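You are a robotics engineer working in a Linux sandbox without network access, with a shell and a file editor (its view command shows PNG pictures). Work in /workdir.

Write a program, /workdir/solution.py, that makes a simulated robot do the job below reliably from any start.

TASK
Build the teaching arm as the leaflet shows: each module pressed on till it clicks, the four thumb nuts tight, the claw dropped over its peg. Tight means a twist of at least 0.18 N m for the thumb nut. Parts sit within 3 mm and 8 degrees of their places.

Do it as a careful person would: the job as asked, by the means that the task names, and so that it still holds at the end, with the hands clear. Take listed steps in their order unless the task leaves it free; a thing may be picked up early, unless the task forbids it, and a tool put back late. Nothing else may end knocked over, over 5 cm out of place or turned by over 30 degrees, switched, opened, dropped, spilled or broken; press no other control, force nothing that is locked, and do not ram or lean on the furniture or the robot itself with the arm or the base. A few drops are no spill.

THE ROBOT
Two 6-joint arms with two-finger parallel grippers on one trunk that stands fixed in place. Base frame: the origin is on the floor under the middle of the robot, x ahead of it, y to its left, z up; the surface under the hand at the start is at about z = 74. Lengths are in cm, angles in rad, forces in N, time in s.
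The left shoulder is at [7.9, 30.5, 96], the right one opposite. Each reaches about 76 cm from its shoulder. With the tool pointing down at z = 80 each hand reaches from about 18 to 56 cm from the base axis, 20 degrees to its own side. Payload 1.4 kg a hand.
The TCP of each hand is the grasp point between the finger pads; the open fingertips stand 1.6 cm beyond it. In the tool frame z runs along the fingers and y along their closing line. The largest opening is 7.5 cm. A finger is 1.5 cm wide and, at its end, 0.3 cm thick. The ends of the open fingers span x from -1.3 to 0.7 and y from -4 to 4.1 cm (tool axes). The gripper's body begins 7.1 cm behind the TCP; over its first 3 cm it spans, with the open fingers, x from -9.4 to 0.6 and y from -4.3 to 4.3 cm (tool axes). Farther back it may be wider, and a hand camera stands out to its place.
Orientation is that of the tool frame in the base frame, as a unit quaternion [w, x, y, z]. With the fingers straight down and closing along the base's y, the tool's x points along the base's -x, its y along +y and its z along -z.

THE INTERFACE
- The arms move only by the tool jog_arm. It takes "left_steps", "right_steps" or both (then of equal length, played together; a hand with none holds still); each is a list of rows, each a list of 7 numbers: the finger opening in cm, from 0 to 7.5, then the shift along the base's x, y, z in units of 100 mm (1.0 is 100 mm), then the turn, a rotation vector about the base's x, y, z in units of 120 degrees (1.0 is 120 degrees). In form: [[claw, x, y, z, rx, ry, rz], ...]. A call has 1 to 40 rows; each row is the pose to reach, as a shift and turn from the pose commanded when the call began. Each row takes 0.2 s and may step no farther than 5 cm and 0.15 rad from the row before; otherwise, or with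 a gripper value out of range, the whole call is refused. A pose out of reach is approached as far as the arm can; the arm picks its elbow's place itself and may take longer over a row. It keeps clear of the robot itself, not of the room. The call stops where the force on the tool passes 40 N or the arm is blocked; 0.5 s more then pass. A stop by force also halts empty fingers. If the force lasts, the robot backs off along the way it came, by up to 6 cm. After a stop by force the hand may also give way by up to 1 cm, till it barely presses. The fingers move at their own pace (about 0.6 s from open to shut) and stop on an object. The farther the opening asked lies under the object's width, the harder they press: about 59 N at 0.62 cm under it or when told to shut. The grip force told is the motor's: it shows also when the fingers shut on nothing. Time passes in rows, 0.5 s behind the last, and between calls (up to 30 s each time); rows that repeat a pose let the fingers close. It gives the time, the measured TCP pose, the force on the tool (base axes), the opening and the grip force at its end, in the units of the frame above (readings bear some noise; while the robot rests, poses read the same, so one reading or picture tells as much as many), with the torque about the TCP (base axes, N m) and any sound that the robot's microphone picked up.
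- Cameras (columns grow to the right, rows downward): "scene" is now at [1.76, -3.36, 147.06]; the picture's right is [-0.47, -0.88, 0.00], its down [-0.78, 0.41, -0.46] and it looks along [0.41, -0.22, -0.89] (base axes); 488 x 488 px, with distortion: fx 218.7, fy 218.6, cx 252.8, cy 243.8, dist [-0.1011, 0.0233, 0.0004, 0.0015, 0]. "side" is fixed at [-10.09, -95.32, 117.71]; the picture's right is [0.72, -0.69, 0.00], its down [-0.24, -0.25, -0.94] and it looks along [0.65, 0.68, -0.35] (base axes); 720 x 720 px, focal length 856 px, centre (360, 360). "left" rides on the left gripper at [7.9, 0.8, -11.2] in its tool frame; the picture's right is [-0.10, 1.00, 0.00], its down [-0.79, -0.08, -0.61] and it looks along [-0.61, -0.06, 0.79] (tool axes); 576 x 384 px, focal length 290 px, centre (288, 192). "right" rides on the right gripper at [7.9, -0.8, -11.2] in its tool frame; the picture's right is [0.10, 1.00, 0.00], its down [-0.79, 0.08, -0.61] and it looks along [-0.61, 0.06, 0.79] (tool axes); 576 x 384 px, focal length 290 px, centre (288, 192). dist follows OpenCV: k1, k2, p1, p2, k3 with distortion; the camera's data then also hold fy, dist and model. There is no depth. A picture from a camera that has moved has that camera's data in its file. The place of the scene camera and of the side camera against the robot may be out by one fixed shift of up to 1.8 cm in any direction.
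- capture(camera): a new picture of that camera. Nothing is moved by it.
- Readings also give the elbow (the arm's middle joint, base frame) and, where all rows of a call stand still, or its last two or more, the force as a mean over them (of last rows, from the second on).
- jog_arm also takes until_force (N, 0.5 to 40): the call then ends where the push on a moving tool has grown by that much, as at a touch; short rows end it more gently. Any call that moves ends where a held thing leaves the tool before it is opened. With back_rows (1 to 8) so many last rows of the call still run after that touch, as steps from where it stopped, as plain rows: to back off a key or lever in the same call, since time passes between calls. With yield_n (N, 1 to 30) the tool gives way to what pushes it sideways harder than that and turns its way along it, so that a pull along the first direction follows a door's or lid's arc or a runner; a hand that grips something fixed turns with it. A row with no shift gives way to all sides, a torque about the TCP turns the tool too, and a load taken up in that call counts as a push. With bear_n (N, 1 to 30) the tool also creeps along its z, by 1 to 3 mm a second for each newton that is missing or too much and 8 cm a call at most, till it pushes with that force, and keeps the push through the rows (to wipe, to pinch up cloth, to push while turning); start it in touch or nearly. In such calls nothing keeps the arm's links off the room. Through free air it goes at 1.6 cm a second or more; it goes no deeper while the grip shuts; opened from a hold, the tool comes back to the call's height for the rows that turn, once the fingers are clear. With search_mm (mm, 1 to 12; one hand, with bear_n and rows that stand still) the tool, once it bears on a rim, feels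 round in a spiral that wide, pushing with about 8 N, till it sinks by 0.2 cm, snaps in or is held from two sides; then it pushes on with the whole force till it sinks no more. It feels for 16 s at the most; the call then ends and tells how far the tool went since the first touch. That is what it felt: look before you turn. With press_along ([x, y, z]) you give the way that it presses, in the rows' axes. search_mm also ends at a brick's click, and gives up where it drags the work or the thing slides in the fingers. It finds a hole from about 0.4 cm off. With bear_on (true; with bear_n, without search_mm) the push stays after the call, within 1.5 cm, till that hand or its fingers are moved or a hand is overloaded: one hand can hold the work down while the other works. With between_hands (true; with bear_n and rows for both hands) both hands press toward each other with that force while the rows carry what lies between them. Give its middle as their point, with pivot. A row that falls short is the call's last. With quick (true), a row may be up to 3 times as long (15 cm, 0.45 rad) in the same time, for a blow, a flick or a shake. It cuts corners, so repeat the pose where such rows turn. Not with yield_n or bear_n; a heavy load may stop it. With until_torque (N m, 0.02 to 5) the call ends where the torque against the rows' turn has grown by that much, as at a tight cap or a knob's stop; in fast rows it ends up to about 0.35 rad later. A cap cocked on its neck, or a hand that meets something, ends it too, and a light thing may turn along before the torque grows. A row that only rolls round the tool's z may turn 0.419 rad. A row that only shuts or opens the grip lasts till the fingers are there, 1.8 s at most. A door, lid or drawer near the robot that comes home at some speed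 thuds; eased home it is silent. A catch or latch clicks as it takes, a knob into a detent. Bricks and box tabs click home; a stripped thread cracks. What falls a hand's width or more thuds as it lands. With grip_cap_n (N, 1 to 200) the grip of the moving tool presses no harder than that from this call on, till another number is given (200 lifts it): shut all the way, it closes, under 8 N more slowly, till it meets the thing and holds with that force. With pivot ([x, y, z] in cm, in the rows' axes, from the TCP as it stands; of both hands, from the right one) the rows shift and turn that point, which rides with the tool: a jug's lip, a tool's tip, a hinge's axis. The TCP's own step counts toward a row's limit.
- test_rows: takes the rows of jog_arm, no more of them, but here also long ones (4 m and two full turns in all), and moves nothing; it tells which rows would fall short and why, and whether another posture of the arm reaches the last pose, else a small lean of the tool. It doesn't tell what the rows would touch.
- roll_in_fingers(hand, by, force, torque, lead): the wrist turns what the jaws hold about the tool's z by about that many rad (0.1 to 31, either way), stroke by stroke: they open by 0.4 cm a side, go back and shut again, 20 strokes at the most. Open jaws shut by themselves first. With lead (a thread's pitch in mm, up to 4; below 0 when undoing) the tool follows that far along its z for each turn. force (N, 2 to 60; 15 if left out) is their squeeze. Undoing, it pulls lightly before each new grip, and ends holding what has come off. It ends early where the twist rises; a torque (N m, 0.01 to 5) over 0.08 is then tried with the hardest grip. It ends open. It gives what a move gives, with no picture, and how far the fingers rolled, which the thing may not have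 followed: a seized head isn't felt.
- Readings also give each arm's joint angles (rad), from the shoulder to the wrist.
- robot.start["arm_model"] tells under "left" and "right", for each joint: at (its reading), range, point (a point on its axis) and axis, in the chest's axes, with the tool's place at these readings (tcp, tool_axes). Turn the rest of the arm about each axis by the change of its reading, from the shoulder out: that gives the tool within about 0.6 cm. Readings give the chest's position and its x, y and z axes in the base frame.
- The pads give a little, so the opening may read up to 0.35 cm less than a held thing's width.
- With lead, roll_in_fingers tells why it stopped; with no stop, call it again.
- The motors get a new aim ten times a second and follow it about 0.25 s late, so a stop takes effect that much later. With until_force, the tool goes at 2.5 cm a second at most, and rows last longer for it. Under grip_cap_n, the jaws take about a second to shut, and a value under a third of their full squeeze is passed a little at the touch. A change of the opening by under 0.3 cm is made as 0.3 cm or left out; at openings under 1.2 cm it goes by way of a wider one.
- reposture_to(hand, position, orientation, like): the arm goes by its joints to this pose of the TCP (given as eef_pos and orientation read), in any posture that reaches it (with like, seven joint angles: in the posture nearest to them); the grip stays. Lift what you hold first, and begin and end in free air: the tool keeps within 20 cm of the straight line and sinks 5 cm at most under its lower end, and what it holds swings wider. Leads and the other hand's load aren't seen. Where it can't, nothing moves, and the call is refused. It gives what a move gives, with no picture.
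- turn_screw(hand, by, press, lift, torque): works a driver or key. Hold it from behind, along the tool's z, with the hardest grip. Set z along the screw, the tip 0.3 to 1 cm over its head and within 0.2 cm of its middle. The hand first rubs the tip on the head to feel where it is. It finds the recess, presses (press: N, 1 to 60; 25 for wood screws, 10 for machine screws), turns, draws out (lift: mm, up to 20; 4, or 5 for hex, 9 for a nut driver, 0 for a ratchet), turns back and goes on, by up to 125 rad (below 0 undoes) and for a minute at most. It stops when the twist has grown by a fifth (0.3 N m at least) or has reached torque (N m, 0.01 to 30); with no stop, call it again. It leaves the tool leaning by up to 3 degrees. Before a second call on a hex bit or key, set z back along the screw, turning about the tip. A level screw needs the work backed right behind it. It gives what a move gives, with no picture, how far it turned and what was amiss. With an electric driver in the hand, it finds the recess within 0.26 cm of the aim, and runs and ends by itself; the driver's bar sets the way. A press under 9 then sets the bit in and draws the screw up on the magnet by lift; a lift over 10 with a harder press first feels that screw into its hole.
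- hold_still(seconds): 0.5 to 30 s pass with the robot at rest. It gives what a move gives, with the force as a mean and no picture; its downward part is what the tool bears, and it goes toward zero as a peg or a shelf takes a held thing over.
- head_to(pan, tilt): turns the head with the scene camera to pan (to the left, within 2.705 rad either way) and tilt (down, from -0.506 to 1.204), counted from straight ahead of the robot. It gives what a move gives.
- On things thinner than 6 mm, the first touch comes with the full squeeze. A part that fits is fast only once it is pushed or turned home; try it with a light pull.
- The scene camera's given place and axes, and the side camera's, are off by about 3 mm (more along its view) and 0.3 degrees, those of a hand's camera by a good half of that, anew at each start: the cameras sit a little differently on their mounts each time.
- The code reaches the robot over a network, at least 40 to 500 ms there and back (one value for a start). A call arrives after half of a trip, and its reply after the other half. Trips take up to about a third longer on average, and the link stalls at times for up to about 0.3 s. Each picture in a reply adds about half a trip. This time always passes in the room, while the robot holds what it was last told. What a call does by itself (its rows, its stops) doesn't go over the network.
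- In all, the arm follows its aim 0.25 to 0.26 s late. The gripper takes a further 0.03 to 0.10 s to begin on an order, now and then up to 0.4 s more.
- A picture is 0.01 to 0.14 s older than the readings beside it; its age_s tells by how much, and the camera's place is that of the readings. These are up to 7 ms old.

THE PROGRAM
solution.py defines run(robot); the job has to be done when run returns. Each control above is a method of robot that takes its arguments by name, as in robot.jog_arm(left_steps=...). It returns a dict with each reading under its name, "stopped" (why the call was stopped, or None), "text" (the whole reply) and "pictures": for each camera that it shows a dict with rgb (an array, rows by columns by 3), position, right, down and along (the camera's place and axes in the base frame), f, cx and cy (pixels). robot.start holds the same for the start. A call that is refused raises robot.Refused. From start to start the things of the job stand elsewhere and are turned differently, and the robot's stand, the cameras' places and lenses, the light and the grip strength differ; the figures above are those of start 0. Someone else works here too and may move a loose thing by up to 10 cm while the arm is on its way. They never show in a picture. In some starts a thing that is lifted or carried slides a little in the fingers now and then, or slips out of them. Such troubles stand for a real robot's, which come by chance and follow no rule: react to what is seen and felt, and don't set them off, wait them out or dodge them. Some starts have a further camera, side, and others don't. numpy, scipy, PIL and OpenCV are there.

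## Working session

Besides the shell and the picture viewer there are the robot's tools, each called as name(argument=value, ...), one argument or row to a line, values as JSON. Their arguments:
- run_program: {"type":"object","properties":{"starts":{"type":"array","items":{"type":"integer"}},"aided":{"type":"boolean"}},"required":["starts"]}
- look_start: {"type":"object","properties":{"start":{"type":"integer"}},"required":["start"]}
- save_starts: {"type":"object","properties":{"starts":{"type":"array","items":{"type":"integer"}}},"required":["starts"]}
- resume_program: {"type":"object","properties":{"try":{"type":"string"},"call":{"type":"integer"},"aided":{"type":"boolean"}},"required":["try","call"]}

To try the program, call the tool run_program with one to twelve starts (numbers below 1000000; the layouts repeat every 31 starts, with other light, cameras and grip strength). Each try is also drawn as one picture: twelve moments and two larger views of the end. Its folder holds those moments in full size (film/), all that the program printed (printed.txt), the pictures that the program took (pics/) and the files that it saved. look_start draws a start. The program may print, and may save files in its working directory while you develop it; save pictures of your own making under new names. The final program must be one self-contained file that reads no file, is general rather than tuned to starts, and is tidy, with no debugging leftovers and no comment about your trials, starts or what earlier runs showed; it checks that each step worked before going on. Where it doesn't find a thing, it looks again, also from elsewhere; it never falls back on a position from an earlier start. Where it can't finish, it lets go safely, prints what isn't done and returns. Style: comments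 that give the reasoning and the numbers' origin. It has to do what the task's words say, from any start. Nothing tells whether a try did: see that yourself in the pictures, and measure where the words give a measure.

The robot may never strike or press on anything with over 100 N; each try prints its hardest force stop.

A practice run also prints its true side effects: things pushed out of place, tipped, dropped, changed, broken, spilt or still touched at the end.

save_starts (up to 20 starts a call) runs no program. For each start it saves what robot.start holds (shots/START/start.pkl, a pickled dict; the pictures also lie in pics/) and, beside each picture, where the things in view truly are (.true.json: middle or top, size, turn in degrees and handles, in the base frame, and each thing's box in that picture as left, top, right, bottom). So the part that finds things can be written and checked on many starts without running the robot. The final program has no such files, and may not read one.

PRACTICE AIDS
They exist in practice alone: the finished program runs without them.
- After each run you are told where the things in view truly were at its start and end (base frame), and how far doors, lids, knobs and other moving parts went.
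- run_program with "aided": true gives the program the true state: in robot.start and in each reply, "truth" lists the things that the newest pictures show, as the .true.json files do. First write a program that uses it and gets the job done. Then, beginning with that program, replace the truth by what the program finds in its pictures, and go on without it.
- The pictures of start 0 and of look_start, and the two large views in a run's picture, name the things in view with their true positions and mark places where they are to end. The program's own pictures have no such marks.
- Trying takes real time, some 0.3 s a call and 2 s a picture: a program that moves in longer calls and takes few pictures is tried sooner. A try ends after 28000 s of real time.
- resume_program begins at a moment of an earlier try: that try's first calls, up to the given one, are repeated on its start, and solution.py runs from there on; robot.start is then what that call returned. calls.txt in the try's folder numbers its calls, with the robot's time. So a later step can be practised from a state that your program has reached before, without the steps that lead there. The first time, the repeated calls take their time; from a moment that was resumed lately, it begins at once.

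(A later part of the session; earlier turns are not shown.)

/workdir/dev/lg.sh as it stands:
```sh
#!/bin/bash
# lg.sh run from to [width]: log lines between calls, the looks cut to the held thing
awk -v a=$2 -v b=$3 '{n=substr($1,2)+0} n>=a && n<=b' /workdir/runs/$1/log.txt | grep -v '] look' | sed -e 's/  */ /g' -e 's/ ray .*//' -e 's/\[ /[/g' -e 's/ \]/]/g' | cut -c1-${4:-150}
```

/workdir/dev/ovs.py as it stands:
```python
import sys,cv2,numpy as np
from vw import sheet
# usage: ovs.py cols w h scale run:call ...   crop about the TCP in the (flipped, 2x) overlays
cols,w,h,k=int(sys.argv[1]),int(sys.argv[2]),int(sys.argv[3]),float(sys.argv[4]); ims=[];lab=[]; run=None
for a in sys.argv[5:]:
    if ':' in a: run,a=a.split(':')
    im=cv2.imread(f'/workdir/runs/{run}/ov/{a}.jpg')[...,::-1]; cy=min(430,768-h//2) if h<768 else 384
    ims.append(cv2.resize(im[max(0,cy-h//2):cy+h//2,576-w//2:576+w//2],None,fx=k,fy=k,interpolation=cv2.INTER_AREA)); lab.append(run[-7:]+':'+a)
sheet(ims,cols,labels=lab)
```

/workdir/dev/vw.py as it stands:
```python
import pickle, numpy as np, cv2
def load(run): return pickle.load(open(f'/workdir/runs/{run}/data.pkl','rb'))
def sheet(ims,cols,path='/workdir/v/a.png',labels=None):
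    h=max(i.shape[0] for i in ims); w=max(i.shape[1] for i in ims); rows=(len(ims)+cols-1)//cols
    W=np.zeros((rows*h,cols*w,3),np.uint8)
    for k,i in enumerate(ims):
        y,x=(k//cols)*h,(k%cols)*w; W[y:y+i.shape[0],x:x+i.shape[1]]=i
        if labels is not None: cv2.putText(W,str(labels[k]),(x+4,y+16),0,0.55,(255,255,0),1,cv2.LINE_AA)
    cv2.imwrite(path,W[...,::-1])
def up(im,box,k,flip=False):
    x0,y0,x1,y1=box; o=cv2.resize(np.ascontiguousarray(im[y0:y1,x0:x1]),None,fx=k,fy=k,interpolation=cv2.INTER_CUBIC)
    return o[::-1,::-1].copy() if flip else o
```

```bash
cd /workdir/runs; for r in 02[0-6]_*; do echo -n "$r slid $(grep -c SLID $r/log.txt) left $(grep -c 'SETBACK.*left the tool' $r/log.txt) | "; done; echo; grep SLID 026_*/log.txt | cut -c1-160; for s in 1023 1033 1049; do echo == $s; grep -v '] look' 026_start$s/log.txt | sed -e 's/  */ /g' | cut -c1-170 | tail -n +4 | head -70; done
```

```text
020_start31 slid 1 left 0 | 020_start32 slid 2 left 1 | 020_start34 slid 4 left 1 | 020_start41 slid 2 left 0 | 020_start47 slid 3 left 2 | 020_start48 slid 4 left 1 | 020_start49 slid 6 left 0 | 020_start53 slid 3 left 0 | 021_start47 slid 0 left 0 | 022_start47 slid 0 left 0 | 023_start47 slid 0 left 0 | 024_start47 slid 0 left 2 | 025_start47 slid 0 left 0 | 026_start1023 slid 1 left 0 | 026_start1033 slid 0 left 0 | 026_start1049 slid 1 left 0 | 026_start62 slid 1 left 6 | 026_start63 slid 1 left 0 | 026_start65 slid 0 left 1 | 026_start69 slid 1 left 1 | 026_start71 slid 1 left 0 | 026_start72 slid 4 left 5 | 026_start78 slid 1 left 0 | 026_start79 slid 3 left 1 | 026_start85 slid 1 left 2 | 
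026_start1023/log.txt:[49 96s]    SLID (0.12 -0.01 0.17|0.1 -1.4 -0.2) 0.40265685835634923 0.7937397645565964
026_start1049/log.txt:[46 93s]    SLID (0.16 0.03 0.06|0.1 3.2 0.1) 0.5808113689580442 0.7869016734307027
026_start62/log.txt:[623 1056s]    SLID (0.18 -0.02 0.49|-0.1 1.5 -0.1) 0.3142507289712607 0.8479135653586902
026_start63/log.txt:[107 187s]    SLID (0.03 0.00 0.02|0.1 1.1 -0.1) 0.6855592213764055 0.7467635061530038
026_start69/log.txt:[85 141s]    SLID (0.05 -0.00 -0.04|0.0 0.7 0.0) 0.6927913803012732 0.7411383251694315
026_start71/log.txt:[670 1306s]    SLID (0.21 0.00 -0.23|0.2 1.6 -0.3) 0.5696187244497114 0.633488195443414
026_start72/log.txt:[159 259s]    SLID (-0.14 -0.00 -0.02|-0.1 -1.3 0.0) 0.5596759965864511 0.6280674062753934
026_start72/log.txt:[198 324s]    SLID (-0.06 -0.00 -0.28|0.4 -3.6 -0.1) 0.49778440904968674 0.8138913948241904
026_start72/log.txt:[620 1182s]    SLID (0.12 -0.00 0.61|0.1 0.5 0.1) 0.27364887079895606 0.7704338601519731
026_start72/log.txt:[661 1253s]    SLID (0.40 -0.00 0.37|0.2 1.6 -0.2) 0.3076974278599899 0.7643630257007475
026_start78/log.txt:[745 1382s]    SLID (0.28 0.00 -0.27|0.3 3.5 -0.3) 0.5845539514347479 0.6382865163390209
026_start79/log.txt:[120 189s]    SLID (0.16 0.00 -0.09|-0.1 -1.9 0.1) 0.6493360512884567 0.7392050356525717
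026_start79/log.txt:[194 309s]    SLID (-0.09 0.00 -0.19|0.1 -3.2 -0.2) 0.5011786512563068 0.8058630591383682
026_start79/log.txt:[594 1130s]    SLID (0.23 -0.01 0.27|0.0 1.8 -0.4) 0.2389432783265811 0.724886125596281
026_start85/log.txt:[137 211s]    SLID (-0.01 0.00 0.04|0.0 0.6 -0.1) None 0.7016189939989254
== 1023
[21 24s] ##### topple servo 3 [ 39.61 -41.17] True
[24 40s] approach (-0.47 -3.06 -3.71|-0.8 0.7 1.1) moved (0.00 0.01 0.00|-0.0 0.0 -0.0)
[26 41s] approach (-0.04 -1.34 -1.95|-0.1 -0.2 -0.0) moved (0.01 0.02 0.00|-0.0 0.0 -0.0)
[27 44s] gripped 1.91 59.1 [-3.3 -1.1 1. ] (-0.00 0.06 0.13|-0.0 -0.1 -0.1)
[29 46s] lifted (-0.03 -0.01 -0.12|-0.0 0.2 -0.0) 0.82 1.91
[34 62s] down -0.1 [-1.4 2.4 2.1] 2.9
[35 64s] down -0.4 [-2.9 2.1 7.2] 2.9
[37 66s] SEEK servo [ 41.87 -40.42 74. ]
[39 72s] guess servo 0.33 [ 38.5 -41.41 73.99] -80
[39 72s] find servo 0.51 (array([ 40. , -41.3, 76. ]), 90)
[39 72s] guess servo 0.82 [ 40.02 -41.36 75.93] 158
[39 72s] ##### found 4 (0.15 0.07 -0.04|179.9 0.2 0.4)
[39 72s] ===== righting servo 4 0 -40
[41 77s] approach (3.95 -0.17 -2.95|-0.7 0.4 0.8) moved (-0.03 -0.01 -0.05|0.0 1.2 0.1)
[43 79s] approach (1.65 0.07 -1.44|0.5 0.3 -0.0) moved (-0.05 -0.01 -0.03|0.0 1.3 0.0)
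[44 82s] gripped 1.91 58.7 [-2.4 0.4 2.7] (-0.20 0.00 -0.05|0.2 -0.1 -0.2)
[46 83s] lifted (-0.03 -0.01 -0.07|-0.0 -0.0 -0.0) 0.76 1.91
[49 96s] SLID (0.12 -0.01 0.17|0.1 -1.4 -0.2) 0.40265685835634923 0.7937397645565964
[51 99s] down -0.1 [-1.3 -1. 5.1] 2.2
[52 100s] down -0.4 [-1.4 0.3 7.3] 2.2
[54 103s] ##### done servo 0
[54 103s] ##### topple spacer 1 2 [ 37.94 -47.57] True
[56 105s] guess tray 0.0 [43.63 7.1 74. ] -80
[56 105s] find tray 0.0 False
[56 105s] SETBACK spacer 1 the tray is not where it was | topple_test:2497 relay:2293 pick:2220 confirm:1160
[56 105s] ##### topple head 3 [36.41 -2.22] True
[59 115s] approach (1.73 -3.13 -2.99|0.2 -0.7 -0.3) moved (-0.05 -0.01 0.00|-0.0 -0.0 0.3)
[61 117s] approach (0.99 -1.36 -1.32|0.4 0.3 0.6) moved (-0.05 -0.01 0.00|-0.0 -0.0 0.3)
[62 119s] gripped 2.51 58.8 [8.4 0.8 4. ] (-0.06 0.04 -0.00|-0.0 0.0 -0.2)
[64 121s] lifted (0.01 -0.01 0.03|-0.0 -0.2 0.0) 0.75 2.51
[69 137s] down -0.1 [-2.3 2.5 19. ] 6.8
[71 139s] SEEK head [38.29 -1.17 74. ]
[74 148s] guess head 0.28 [38.32 -0.66 74. ] -70
[74 148s] find head 0.95 (array([44.8, 12.7, 74. ]), 0)
[74 148s] guess head 0.32 [44.81 12.74 74. ] 94
[74 148s] find head 0.87 (array([43.8, 14.5, 76.4]), 180)
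[74 148s] guess head 0.27 [43.77 14.55 76.36] 16
[76 151s] guess head 0.75 [36.76 -0.87 74. ] -107
[76 151s] ##### found 0 (0.47 1.30 -1.58|-47.2 -111.7 -120.6)
[76 151s] ##### done head 0
[76 151s] ##### topple radio 3 [ 33.49 -48.37] True
[79 161s] guess radio 0.43 [ 48.76 -69.07 74. ] -82
[79 161s] find radio 0.0 False
[79 161s] SETBACK radio the radio is not where it was | topple_test:2497 relay:2293 pick:2220 confirm:1160
[80 166s] END ['board', 'battery', 'servo', 'radio', 'spacer 1', 'spacer 2', 'spacer 3', 'spacer 4', 'deck', 'nut 1', 'nut 2', 'nut 3', 'nut 4', 'disc', 'shoulder', 'uppe
[80 166s] real 245 cpu 16
== 1033
[21 26s] ##### topple upper 4 [ 31.34 -30.4 ] True
[24 41s] approach (2.67 2.78 -2.14|-0.2 -1.1 0.3) moved (-0.01 0.00 -0.00|0.0 0.0 -0.0)
[26 43s] approach (0.77 1.59 -1.29|0.4 0.5 0.1) moved (-0.01 -0.00 -0.00|0.0 0.0 0.0)
[27 47s] gripped 2.94 51.0 [-0.2 -1.5 2.6] (-0.07 -0.24 -0.16|-0.5 0.1 -0.0)
[29 48s] lifted (0.01 -0.01 0.00|-0.0 -0.3 -0.1) 0.69 2.94
[34 67s] down -0.1 [-2.7 0.1 6.5] 2.2
[36 70s] SEEK upper [ 33.27 -29.13 74. ]
[38 75s] guess upper 0.22 [ 31.37 -31.09 73.99] -88
[38 75s] find upper 0.33 (array([ 31.8, -30.4, 75.5]), 90)
[38 75s] guess upper 0.65 [ 31.3 -30.12 75.49] -6
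[38 75s] ##### found 3 (0.03 0.01 -0.01|-88.1 156.5 -0.5)
[38 75s] ===== righting upper 3 0 55
[40 81s] approach (-1.48 2.20 -3.39|0.5 1.4 -1.2) moved (-0.02 -0.00 0.14|0.2 0.3 0.1)
[42 83s] approach (-0.57 1.01 -1.92|-0.1 -0.4 0.4) moved (-0.01 -0.00 0.15|0.3 0.2 0.1)
[43 86s] gripped 2.94 50.9 [-3.5 0.6 3.2] (0.00 0.09 0.03|0.0 -0.5 -0.0)
[45 88s] lifted (-0.05 -0.00 0.04|-0.0 0.4 -0.1) 0.8 2.94
[50 102s] down -0.1 [-2. -3.5 4.4] 1.7
[51 104s] down -0.4 [-1.5 -1.7 5.6] 1.7
[53 106s] ##### done upper 0
[53 106s] ##### topple elbow 3 [ 31.23 -37.34] False
[53 106s] Traceback (most recent call last):
 File "solution.py", line 2480, in run
 try: fn(ROBOT)
 ~~^^^^^^^
 File "solution.py", line 2513, in run
 else: topple_test(job,[['servo','spacer 1','head','radio'],['upper','elbow','shoulder','spacer 3'],['spacer 2','battery','claw','forearm']][n%3])
 ~~~~~~~~~~~^^^^^^^^^^^^^^^^^^^^^^^^^^^^^^^^^^^^^^^^^^^^^^^^^^^^^^^^^^^^^^^^^^^^^^^^^^^^^^^^^^^^^^^^^^^^^^^^^^^^^^^^^^^^^^^^^^^^^^^^^^^^^^^^
 File "solution.py", line 2497, in topple_test
 job.relay(part,spot,plan); was=thing.pose
 ~~~~~~~~~^^^^^^^^^^^^^^^^
 File "solution.py", line 2293, in relay
 self.pick(part, plan)
 ~~~~~~~~~^^^^^^^^^^^^
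 File "solution.py", line 2214, in pick
 world, arm, grip = self.world, plan.arm, plan.grip
 ^^^^^^^^
AttributeError: 'NoneType' object has no attribute 'arm'

[53 106s] real 173 cpu 13
== 1049
[20 22s] ##### topple spacer 2 2 [33.94 14.93] True
[22 34s] approach (4.23 -0.47 -1.94|-0.6 -1.5 0.5) moved (0.01 -0.01 0.00|0.0 -0.0 0.0)
[24 37s] approach (1.60 -0.16 -1.37|-0.1 0.2 0.2) moved (-0.01 -0.00 0.00|0.0 -0.1 0.1)
[25 39s] gripped 1.29 59.8 [-1.5 0.1 2.4] (-0.13 0.02 0.04|0.0 0.3 0.1)
[27 41s] lifted (-0.03 -0.01 -0.05|-0.1 -0.0 -0.1) 0.69 1.29
[32 58s] down -0.1 [-2.7 2.9 3. ] 2.7
[33 59s] down -0.4 [-0.5 -0.7 6.3] 2.7
[35 62s] guess spacer 2 0.51 [34.25 14.82 74.69] 151
[35 62s] find spacer 2 0.88 (array([33.6, 13.2, 74. ]), 0)
[35 62s] guess spacer 2 0.45 [33.64 13.28 74.01] -131
[35 62s] find spacer 2 0.87 (array([32.4, 11.2, 74.7]), 90)
[35 62s] guess spacer 2 0.55 [32.58 11.58 74.7 ] -24
[35 62s] SETBACK spacer 2 the spacer 2 is not where it was | topple_test:2497 relay:2296 put_down:2288 confirm:1160
[35 62s] ##### topple battery 2 [41.77 8.88] True
[38 75s] approach (3.87 1.27 -2.45|-0.2 -0.8 0.8) moved (0.00 0.00 0.01|-0.0 -0.0 -0.1)
[40 77s] approach (1.32 0.64 -1.37|0.7 0.3 -0.3) moved (0.00 0.00 0.01|-0.0 -0.0 -0.0)
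[41 80s] gripped 5.51 59.7 [-0.4 -1.2 2.8] (-0.13 -0.06 -0.01|-0.1 0.1 -0.1)
[43 82s] lifted (-0.10 -0.00 -0.04|0.1 -0.9 -0.1) 0.77 5.51
[46 93s] SLID (0.16 0.03 0.06|0.1 3.2 0.1) 0.5808113689580442 0.7869016734307027
[48 96s] down -0.1 [-3.6 -8.8 4.1] 1.6
[49 98s] down -0.4 [-0.3 1.7 5.5] 1.6
[51 100s] SEEK battery [43.92 9.84 74. ]
[54 112s] guess battery 0.58 [41.41 9.18 73.99] -111
[54 112s] find battery 0.9 (array([40.4, 9.7, 75.5]), 90)
[54 112s] guess battery 0.82 [40.32 9.8 75.52] -120
[54 112s] ##### found 2 (-1.60 0.95 0.05|-0.9 -0.1 -179.7)
[54 112s] ===== righting battery 2 2 95
[56 116s] approach (0.40 -0.43 -4.70|0.2 -0.4 -0.4) moved (0.01 -0.02 -0.01|0.3 0.1 -0.0)
[58 118s] approach (0.17 -0.09 -2.17|0.5 0.0 0.1) moved (0.00 -0.02 -0.01|0.3 0.1 -0.1)
[59 121s] gripped 5.51 60.3 [ 3.1 -2.6 3.6] (-0.05 0.12 0.08|0.0 0.1 -0.1)
[61 122s] lifted (0.05 -0.01 -0.02|0.0 -0.4 0.1) 0.82 5.51
[65 131s] down -0.1 [ 0.3 -0.2 6.2] 1.3
[67 134s] ===== righting battery 2 0 55
[69 138s] approach (-1.35 2.27 -3.87|0.7 -0.5 -0.5) moved (-0.01 0.00 0.00|-0.0 -0.0 -0.1)
[71 140s] approach (-0.48 1.06 -1.82|-0.2 0.0 -0.2) moved (-0.00 0.01 0.00|-0.0 -0.0 -0.0)
[72 143s] gripped 5.49 60.2 [-3.5 1. 4.9] (-0.10 -0.25 -0.24|-0.8 -0.1 0.8)
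[74 145s] lifted (0.12 -0.01 0.03|0.0 -0.3 -0.1) 0.84 5.49
[78 156s] down -0.1 [-2. 2.2 3.3] 2.9
[79 157s] down -0.4 [-0.4 1.2 5.2] 2.9
[80 159s] down -0.7 [-1.8 2.8 5.1] 2.9
[81 161s] down -1.0 [-1.7 3.4 8.1] 2.9
[83 163s] ##### done battery 0
[83 163s] ##### topple claw 4 [37. 4.21] False
[83 163s] Traceback (most recent call last):
 File "solution.py", line 2480, in run
 try: fn(ROBOT)
 ~~^^^^^^^
 File "solution.py", line 2513, in run
 else: topple_test(job,[['servo','spacer 1','head','radio'],['upper','elbow','shoulder','spacer 3'],['spacer 2','battery','claw','forearm']][n%3])
 ~~~~~~~~~~~^^^^^^^^^^^^^^^^^^^^^^^^^^^^^^^^^^^^^^^^^^^^^^^^^^^^^^^^^^^^^^^^^^^^^^^^^^^^^^^^^^^^^^^^^^^^^^^^^^^^^^^^^^^^^^^^^^^^^^^^^^^^^^^^
 File "solution.py", line 2497, in topple_test
 job.relay(part,spot,plan); was=thing.pose
 ~~~~~~~~~^^^^^^^^^^^^^^^^
 File "solution.py", line 2293, in relay
 self.pick(part, plan)
 ~~~~~~~~~^^^^^^^^^^^^
 File "solution.py", line 2214, in pick
 world, arm, grip = self.world, plan.arm, plan.grip
 ^^^^^^^^
AttributeError: 'NoneType' object has no attribute 'arm'

[83 163s] real 232 cpu 18
```

```bash
cd /workdir/dev; ./lg.sh 026_start62 552 566 170; echo; ./lg.sh 026_start85 620 632 170; echo; ./lg.sh 026_start72 668 690 170; echo; ./lg.sh 026_start78 750 768 170; echo;  ./lg.sh 026_start71 688 704 170; grep -h "peg" ../runs/026_*/log.txt | tr '\n' ' '
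```

```text
[553 938s] nut 0.00 F [2. 0.6 -1.9] off (-0.34 -0.24 3.41|-0.1 0.7 1.8) base [48.63 -24.86] -97.1 offset [0. 0.17 -0.24 0.26 0.13 0.43]
[553 938s] ===== disc right 90 25 cost 0.6 7.5 6.6
[555 942s] peg -64 -78
[555 942s] approach (1.64 1.10 -4.77|0.4 0.3 -15.4) moved (0.00 -0.01 -0.02|-0.0 0.1 -15.8)
[555 942s] SETBACK disc it lies elsewhere than thought | fit:2389 set_on:2360 pick:2226
[555 942s] ===== disc right 90 25 cost 0.6 7.5 6.6
[557 945s] peg -83 -93
[557 945s] approach (2.06 0.80 -3.57|-0.3 -0.6 -20.0) moved (0.01 0.01 -0.00|-0.0 0.0 -18.8)
[557 945s] SETBACK disc it lies elsewhere than thought | fit:2389 set_on:2360 pick:2226
[557 945s] ===== disc right 105 25 cost 0.6 7.5 6.6
[559 948s] peg -101 -91
[559 948s] approach (2.08 0.25 -3.70|-0.2 -0.7 -0.4) moved (0.00 -0.00 0.00|0.0 0.0 0.9)
[561 949s] approach (0.76 0.21 -2.68|0.0 0.5 -3.2) moved (-0.00 0.00 -0.00|0.1 0.1 -2.3)
[562 953s] gripped 5.04 58.6 [0. -0.4 1.7] (-0.01 -0.05 0.18|0.3 0.4 0.2)
[564 954s] lifted (-0.02 -0.01 -0.01|1.2 -0.2 2.7) 0.81 5.04
[566 958s] see enter F (0.18 -0.16 2.65|-0.9 -0.7 -0.2) F [4.8 -0.2 -2.1] aim [0. 0.]

[621 1105s] nut 0.02 F [7.4 4.2 -0.4] off (-1.63 0.14 2.56|-2.3 1.3 2.7) base [57.8 -5.17] -92.9 offset [0.06 0.41 -0.73 0.9 -0.16 -0.39]
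[621 1105s] ===== disc right 105 35 cost 0.8 7.5 6.6
[623 1110s] peg -71 -89
[623 1110s] approach (2.11 1.70 -4.12|-0.2 -0.0 -12.6) moved (-0.00 -0.01 0.00|-0.1 0.0 -13.6)
[623 1110s] SETBACK disc it lies elsewhere than thought | fit:2389 set_on:2360 pick:2226
[623 1110s] ===== disc right 105 35 cost 0.7 7.5 6.6
[625 1112s] peg -81 -47
[625 1112s] approach (2.89 0.49 -3.20|0.4 -0.5 34.0) moved (0.01 0.01 -0.01|0.0 0.0 34.3)
[625 1112s] SETBACK disc it lies elsewhere than thought | fit:2389 set_on:2360 pick:2226
[625 1112s] ===== disc right 90 35 cost 1.0 7.5 6.6
[627 1116s] peg -54 -68
[627 1116s] approach (1.55 1.63 -4.06|0.5 1.3 -17.3) moved (-0.00 0.00 0.00|-0.0 0.1 -18.2)
[627 1116s] SETBACK disc it lies elsewhere than thought | fit:2389 set_on:2360 pick:2226
[627 1116s] ===== disc right 105 35 cost 0.8 7.5 6.6
[629 1118s] peg -69 -75
[629 1118s] approach (1.99 1.40 -3.83|-0.3 0.2 -0.9) moved (0.00 0.00 -0.00|-0.0 -0.0 -0.4)
[631 1120s] approach (1.03 1.01 -2.08|0.2 0.1 -0.2) moved (0.01 0.00 -0.01|0.0 -0.0 -1.0)
[632 1123s] gripped 4.93 56.6 [-1.6 -0.5 2.] (-0.11 -0.08 0.07|0.3 0.4 0.2)

[668 1267s] HEARD snap None
[668 1267s] push 22 [-3. 0.9 24.] 1 (-0.26 0.29 -0.87|0.7 0.8 -0.1)
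[670 1270s] released (-0.00 -0.00 0.02|-0.1 -0.1 -0.0) 0.78 clicks 1
[670 1270s] ===== forearm right 90 35 cost 1.3 3.76 2.76
[673 1280s] guess forearm 0.26 [61.04 -8.55 73.98] -76
[673 1280s] find forearm 0.55 (array([60.9, -6.2, 74.]), 0)
[673 1280s] guess forearm 0.64 [60.97 -6.19 73.97] -75
[673 1280s] approach (2.83 7.90 -4.04|-0.1 -0.2 2.1) moved (0.24 7.28 -0.02|-0.1 -0.1 3.2)
[673 1280s] SETBACK forearm it lies elsewhere than thought | fit:2389 set_on:2360 pick:2226
[673 1280s] ===== forearm right 90 35 cost 1.4 3.76 2.76
[675 1284s] approach (2.65 0.68 -4.02|0.6 -0.0 -0.9) moved (0.00 -0.01 -0.01|0.2 0.1 0.4)
[677 1286s] approach (1.17 0.33 -1.92|0.1 0.1 0.3) moved (0.01 -0.03 -0.02|0.2 0.1 0.4)
[678 1289s] gripped 2.67 51.5 [-3.1 -1.8 2.] (-0.07 0.09 0.12|-0.4 0.1 0.1)
[679 1291s] SETBACK forearm the fingers met something 3.8 cm wide | fit:2389 set_on:2360 pick:2235
[679 1291s] ===== forearm right 90 35 cost 1.5 3.76 2.76
[681 1292s] approach (1.62 0.56 -3.66|-0.4 0.9 2.9) moved (-0.57 -0.19 -0.02|-0.2 0.1 3.3)
[683 1294s] approach (1.10 0.09 -2.37|0.0 0.5 -0.7) moved (-0.60 -0.24 -0.05|-0.2 0.6 3.3)
[684 1297s] gripped 1.27 50.8 [-0.1 -0.1 3.] (0.02 0.01 -0.07|-0.1 0.2 -0.4)
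[686 1299s] lifted (0.08 -0.01 0.01|-0.0 0.1 0.3) 0.69 1.27
[688 1305s] see enter F (0.19 -0.43 2.91|-0.5 -0.4 1.4) F [-5.6 -5.5 -4.] aim [0. 0.]
[690 1307s] see enter F (0.02 -0.04 1.76|-0.3 -0.1 0.2) F [-3.1 -3. -2.9] aim [0. 0.]

[750 1390s] released (0.01 -0.00 -0.04|0.1 0.0 0.1) 0.67 clicks 1
[750 1390s] ===== forearm right 90 57 cost 2.3 3.76 2.76
[753 1401s] approach (3.29 2.09 -2.76|-0.4 -0.6 0.7) moved (-0.00 0.00 0.00|0.0 0.0 0.0)
[755 1403s] approach (1.18 0.82 -1.55|-0.1 0.8 -0.3) moved (-0.00 0.01 0.00|0.0 0.0 0.0)
[756 1406s] gripped 2.65 51.2 [1.1 -0.5 3.] (0.04 -0.05 0.07|0.2 0.0 -0.4)
[757 1408s] SETBACK forearm the fingers met something 3.8 cm wide | fit:2389 set_on:2360 pick:2235
[757 1408s] ===== forearm right 90 57 cost 2.6 3.76 2.76
[759 1410s] approach (2.81 1.69 -2.13|-0.0 -0.4 2.0) moved (-0.73 -0.16 0.03|-0.0 0.3 2.3)
[761 1412s] approach (1.21 1.09 -1.63|-0.1 0.0 2.2) moved (-0.93 -0.27 0.04|0.0 0.1 3.9)
[762 1415s] gripped 1.28 52.7 [-4.9 -1.6 2.3] (0.07 -0.27 -0.05|0.1 0.2 -0.6)
[764 1416s] lifted (0.09 -0.00 -0.01|-0.0 -0.1 -0.1) 0.7 1.28
[766 1424s] see enter F (-0.08 -0.27 2.42|-1.4 -1.2 1.0) F [8.6 7.7 1.3] aim [0. 0.]
[768 1426s] see enter F (0.00 0.10 1.75|0.3 0.4 -0.7) F [8.4 6.2 0.8] aim [0. 0.]

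[689 1335s] released (0.01 -0.01 -0.02|-0.0 0.0 0.1) 0.62 clicks 1
[689 1335s] ===== forearm right 180 53 cost 1.9 4.8 3.8
[692 1346s] approach (2.01 3.67 -3.47|0.1 -0.5 0.7) moved (-0.00 0.00 -0.00|-0.0 -0.0 0.0)
[694 1349s] guess forearm 0.6 [67.82 -13.72 73.94] -122
[694 1349s] find forearm -0.07 (array([61. , -25.2, 74.]), 0)
[694 1349s] SETBACK forearm the forearm is not where it was | fit:2389 set_on:2360 pick:2220 confirm:1160
[694 1349s] SEEK forearm [67.82 -13.72 73.94]
[696 1355s] guess forearm 0.73 [67.88 -13.7 73.94] -123
[696 1355s] ===== forearm right 180 53 cost 2.3 4.8 3.8
[698 1361s] approach (2.15 3.36 -3.31|0.2 -0.7 0.6) moved (-0.04 -0.03 -0.00|-0.0 0.0 0.1)
[700 1363s] approach (0.87 1.40 -1.50|-0.3 0.8 -0.6) moved (-0.08 -0.02 -0.00|-0.0 0.0 0.2)
[701 1366s] gripped 2.34 53.4 [-4.6 -0.6 2.] (0.01 -0.05 0.03|0.1 -0.2 0.3)
[703 1368s] lifted (-0.03 -0.01 0.09|-0.2 -0.3 -0.2) 0.65 2.34
[555 942s]    peg -64 -78 [557 945s]    peg -83 -93 [559 948s]    peg -101 -91 [580 1160s]    peg -91 -101 [540 967s]    peg -78 -84 [592 1139s]    peg -76 -82 [573 1128s]    peg -103 -105 [597 1143s]    peg -124 -114 [652 1218s]    peg -73 -83 [569 1084s]    peg -100 -86 [623 1110s]    peg -71 -89 [625 1112s]    peg -81 -47 [627 1116s]    peg -54 -68 [629 1118s]    peg -69 -75 
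```

```bash
cd /workdir/dev; python ovs.py 4 640 460 .72 026_start62:555 557 559 561 026_start85:623 625 627 629 026_start72:675 677 681 683 026_start78:755 759 026_start71:692 694; cp ../v/a.png ../v/b.png
```

```text
(no output)
```

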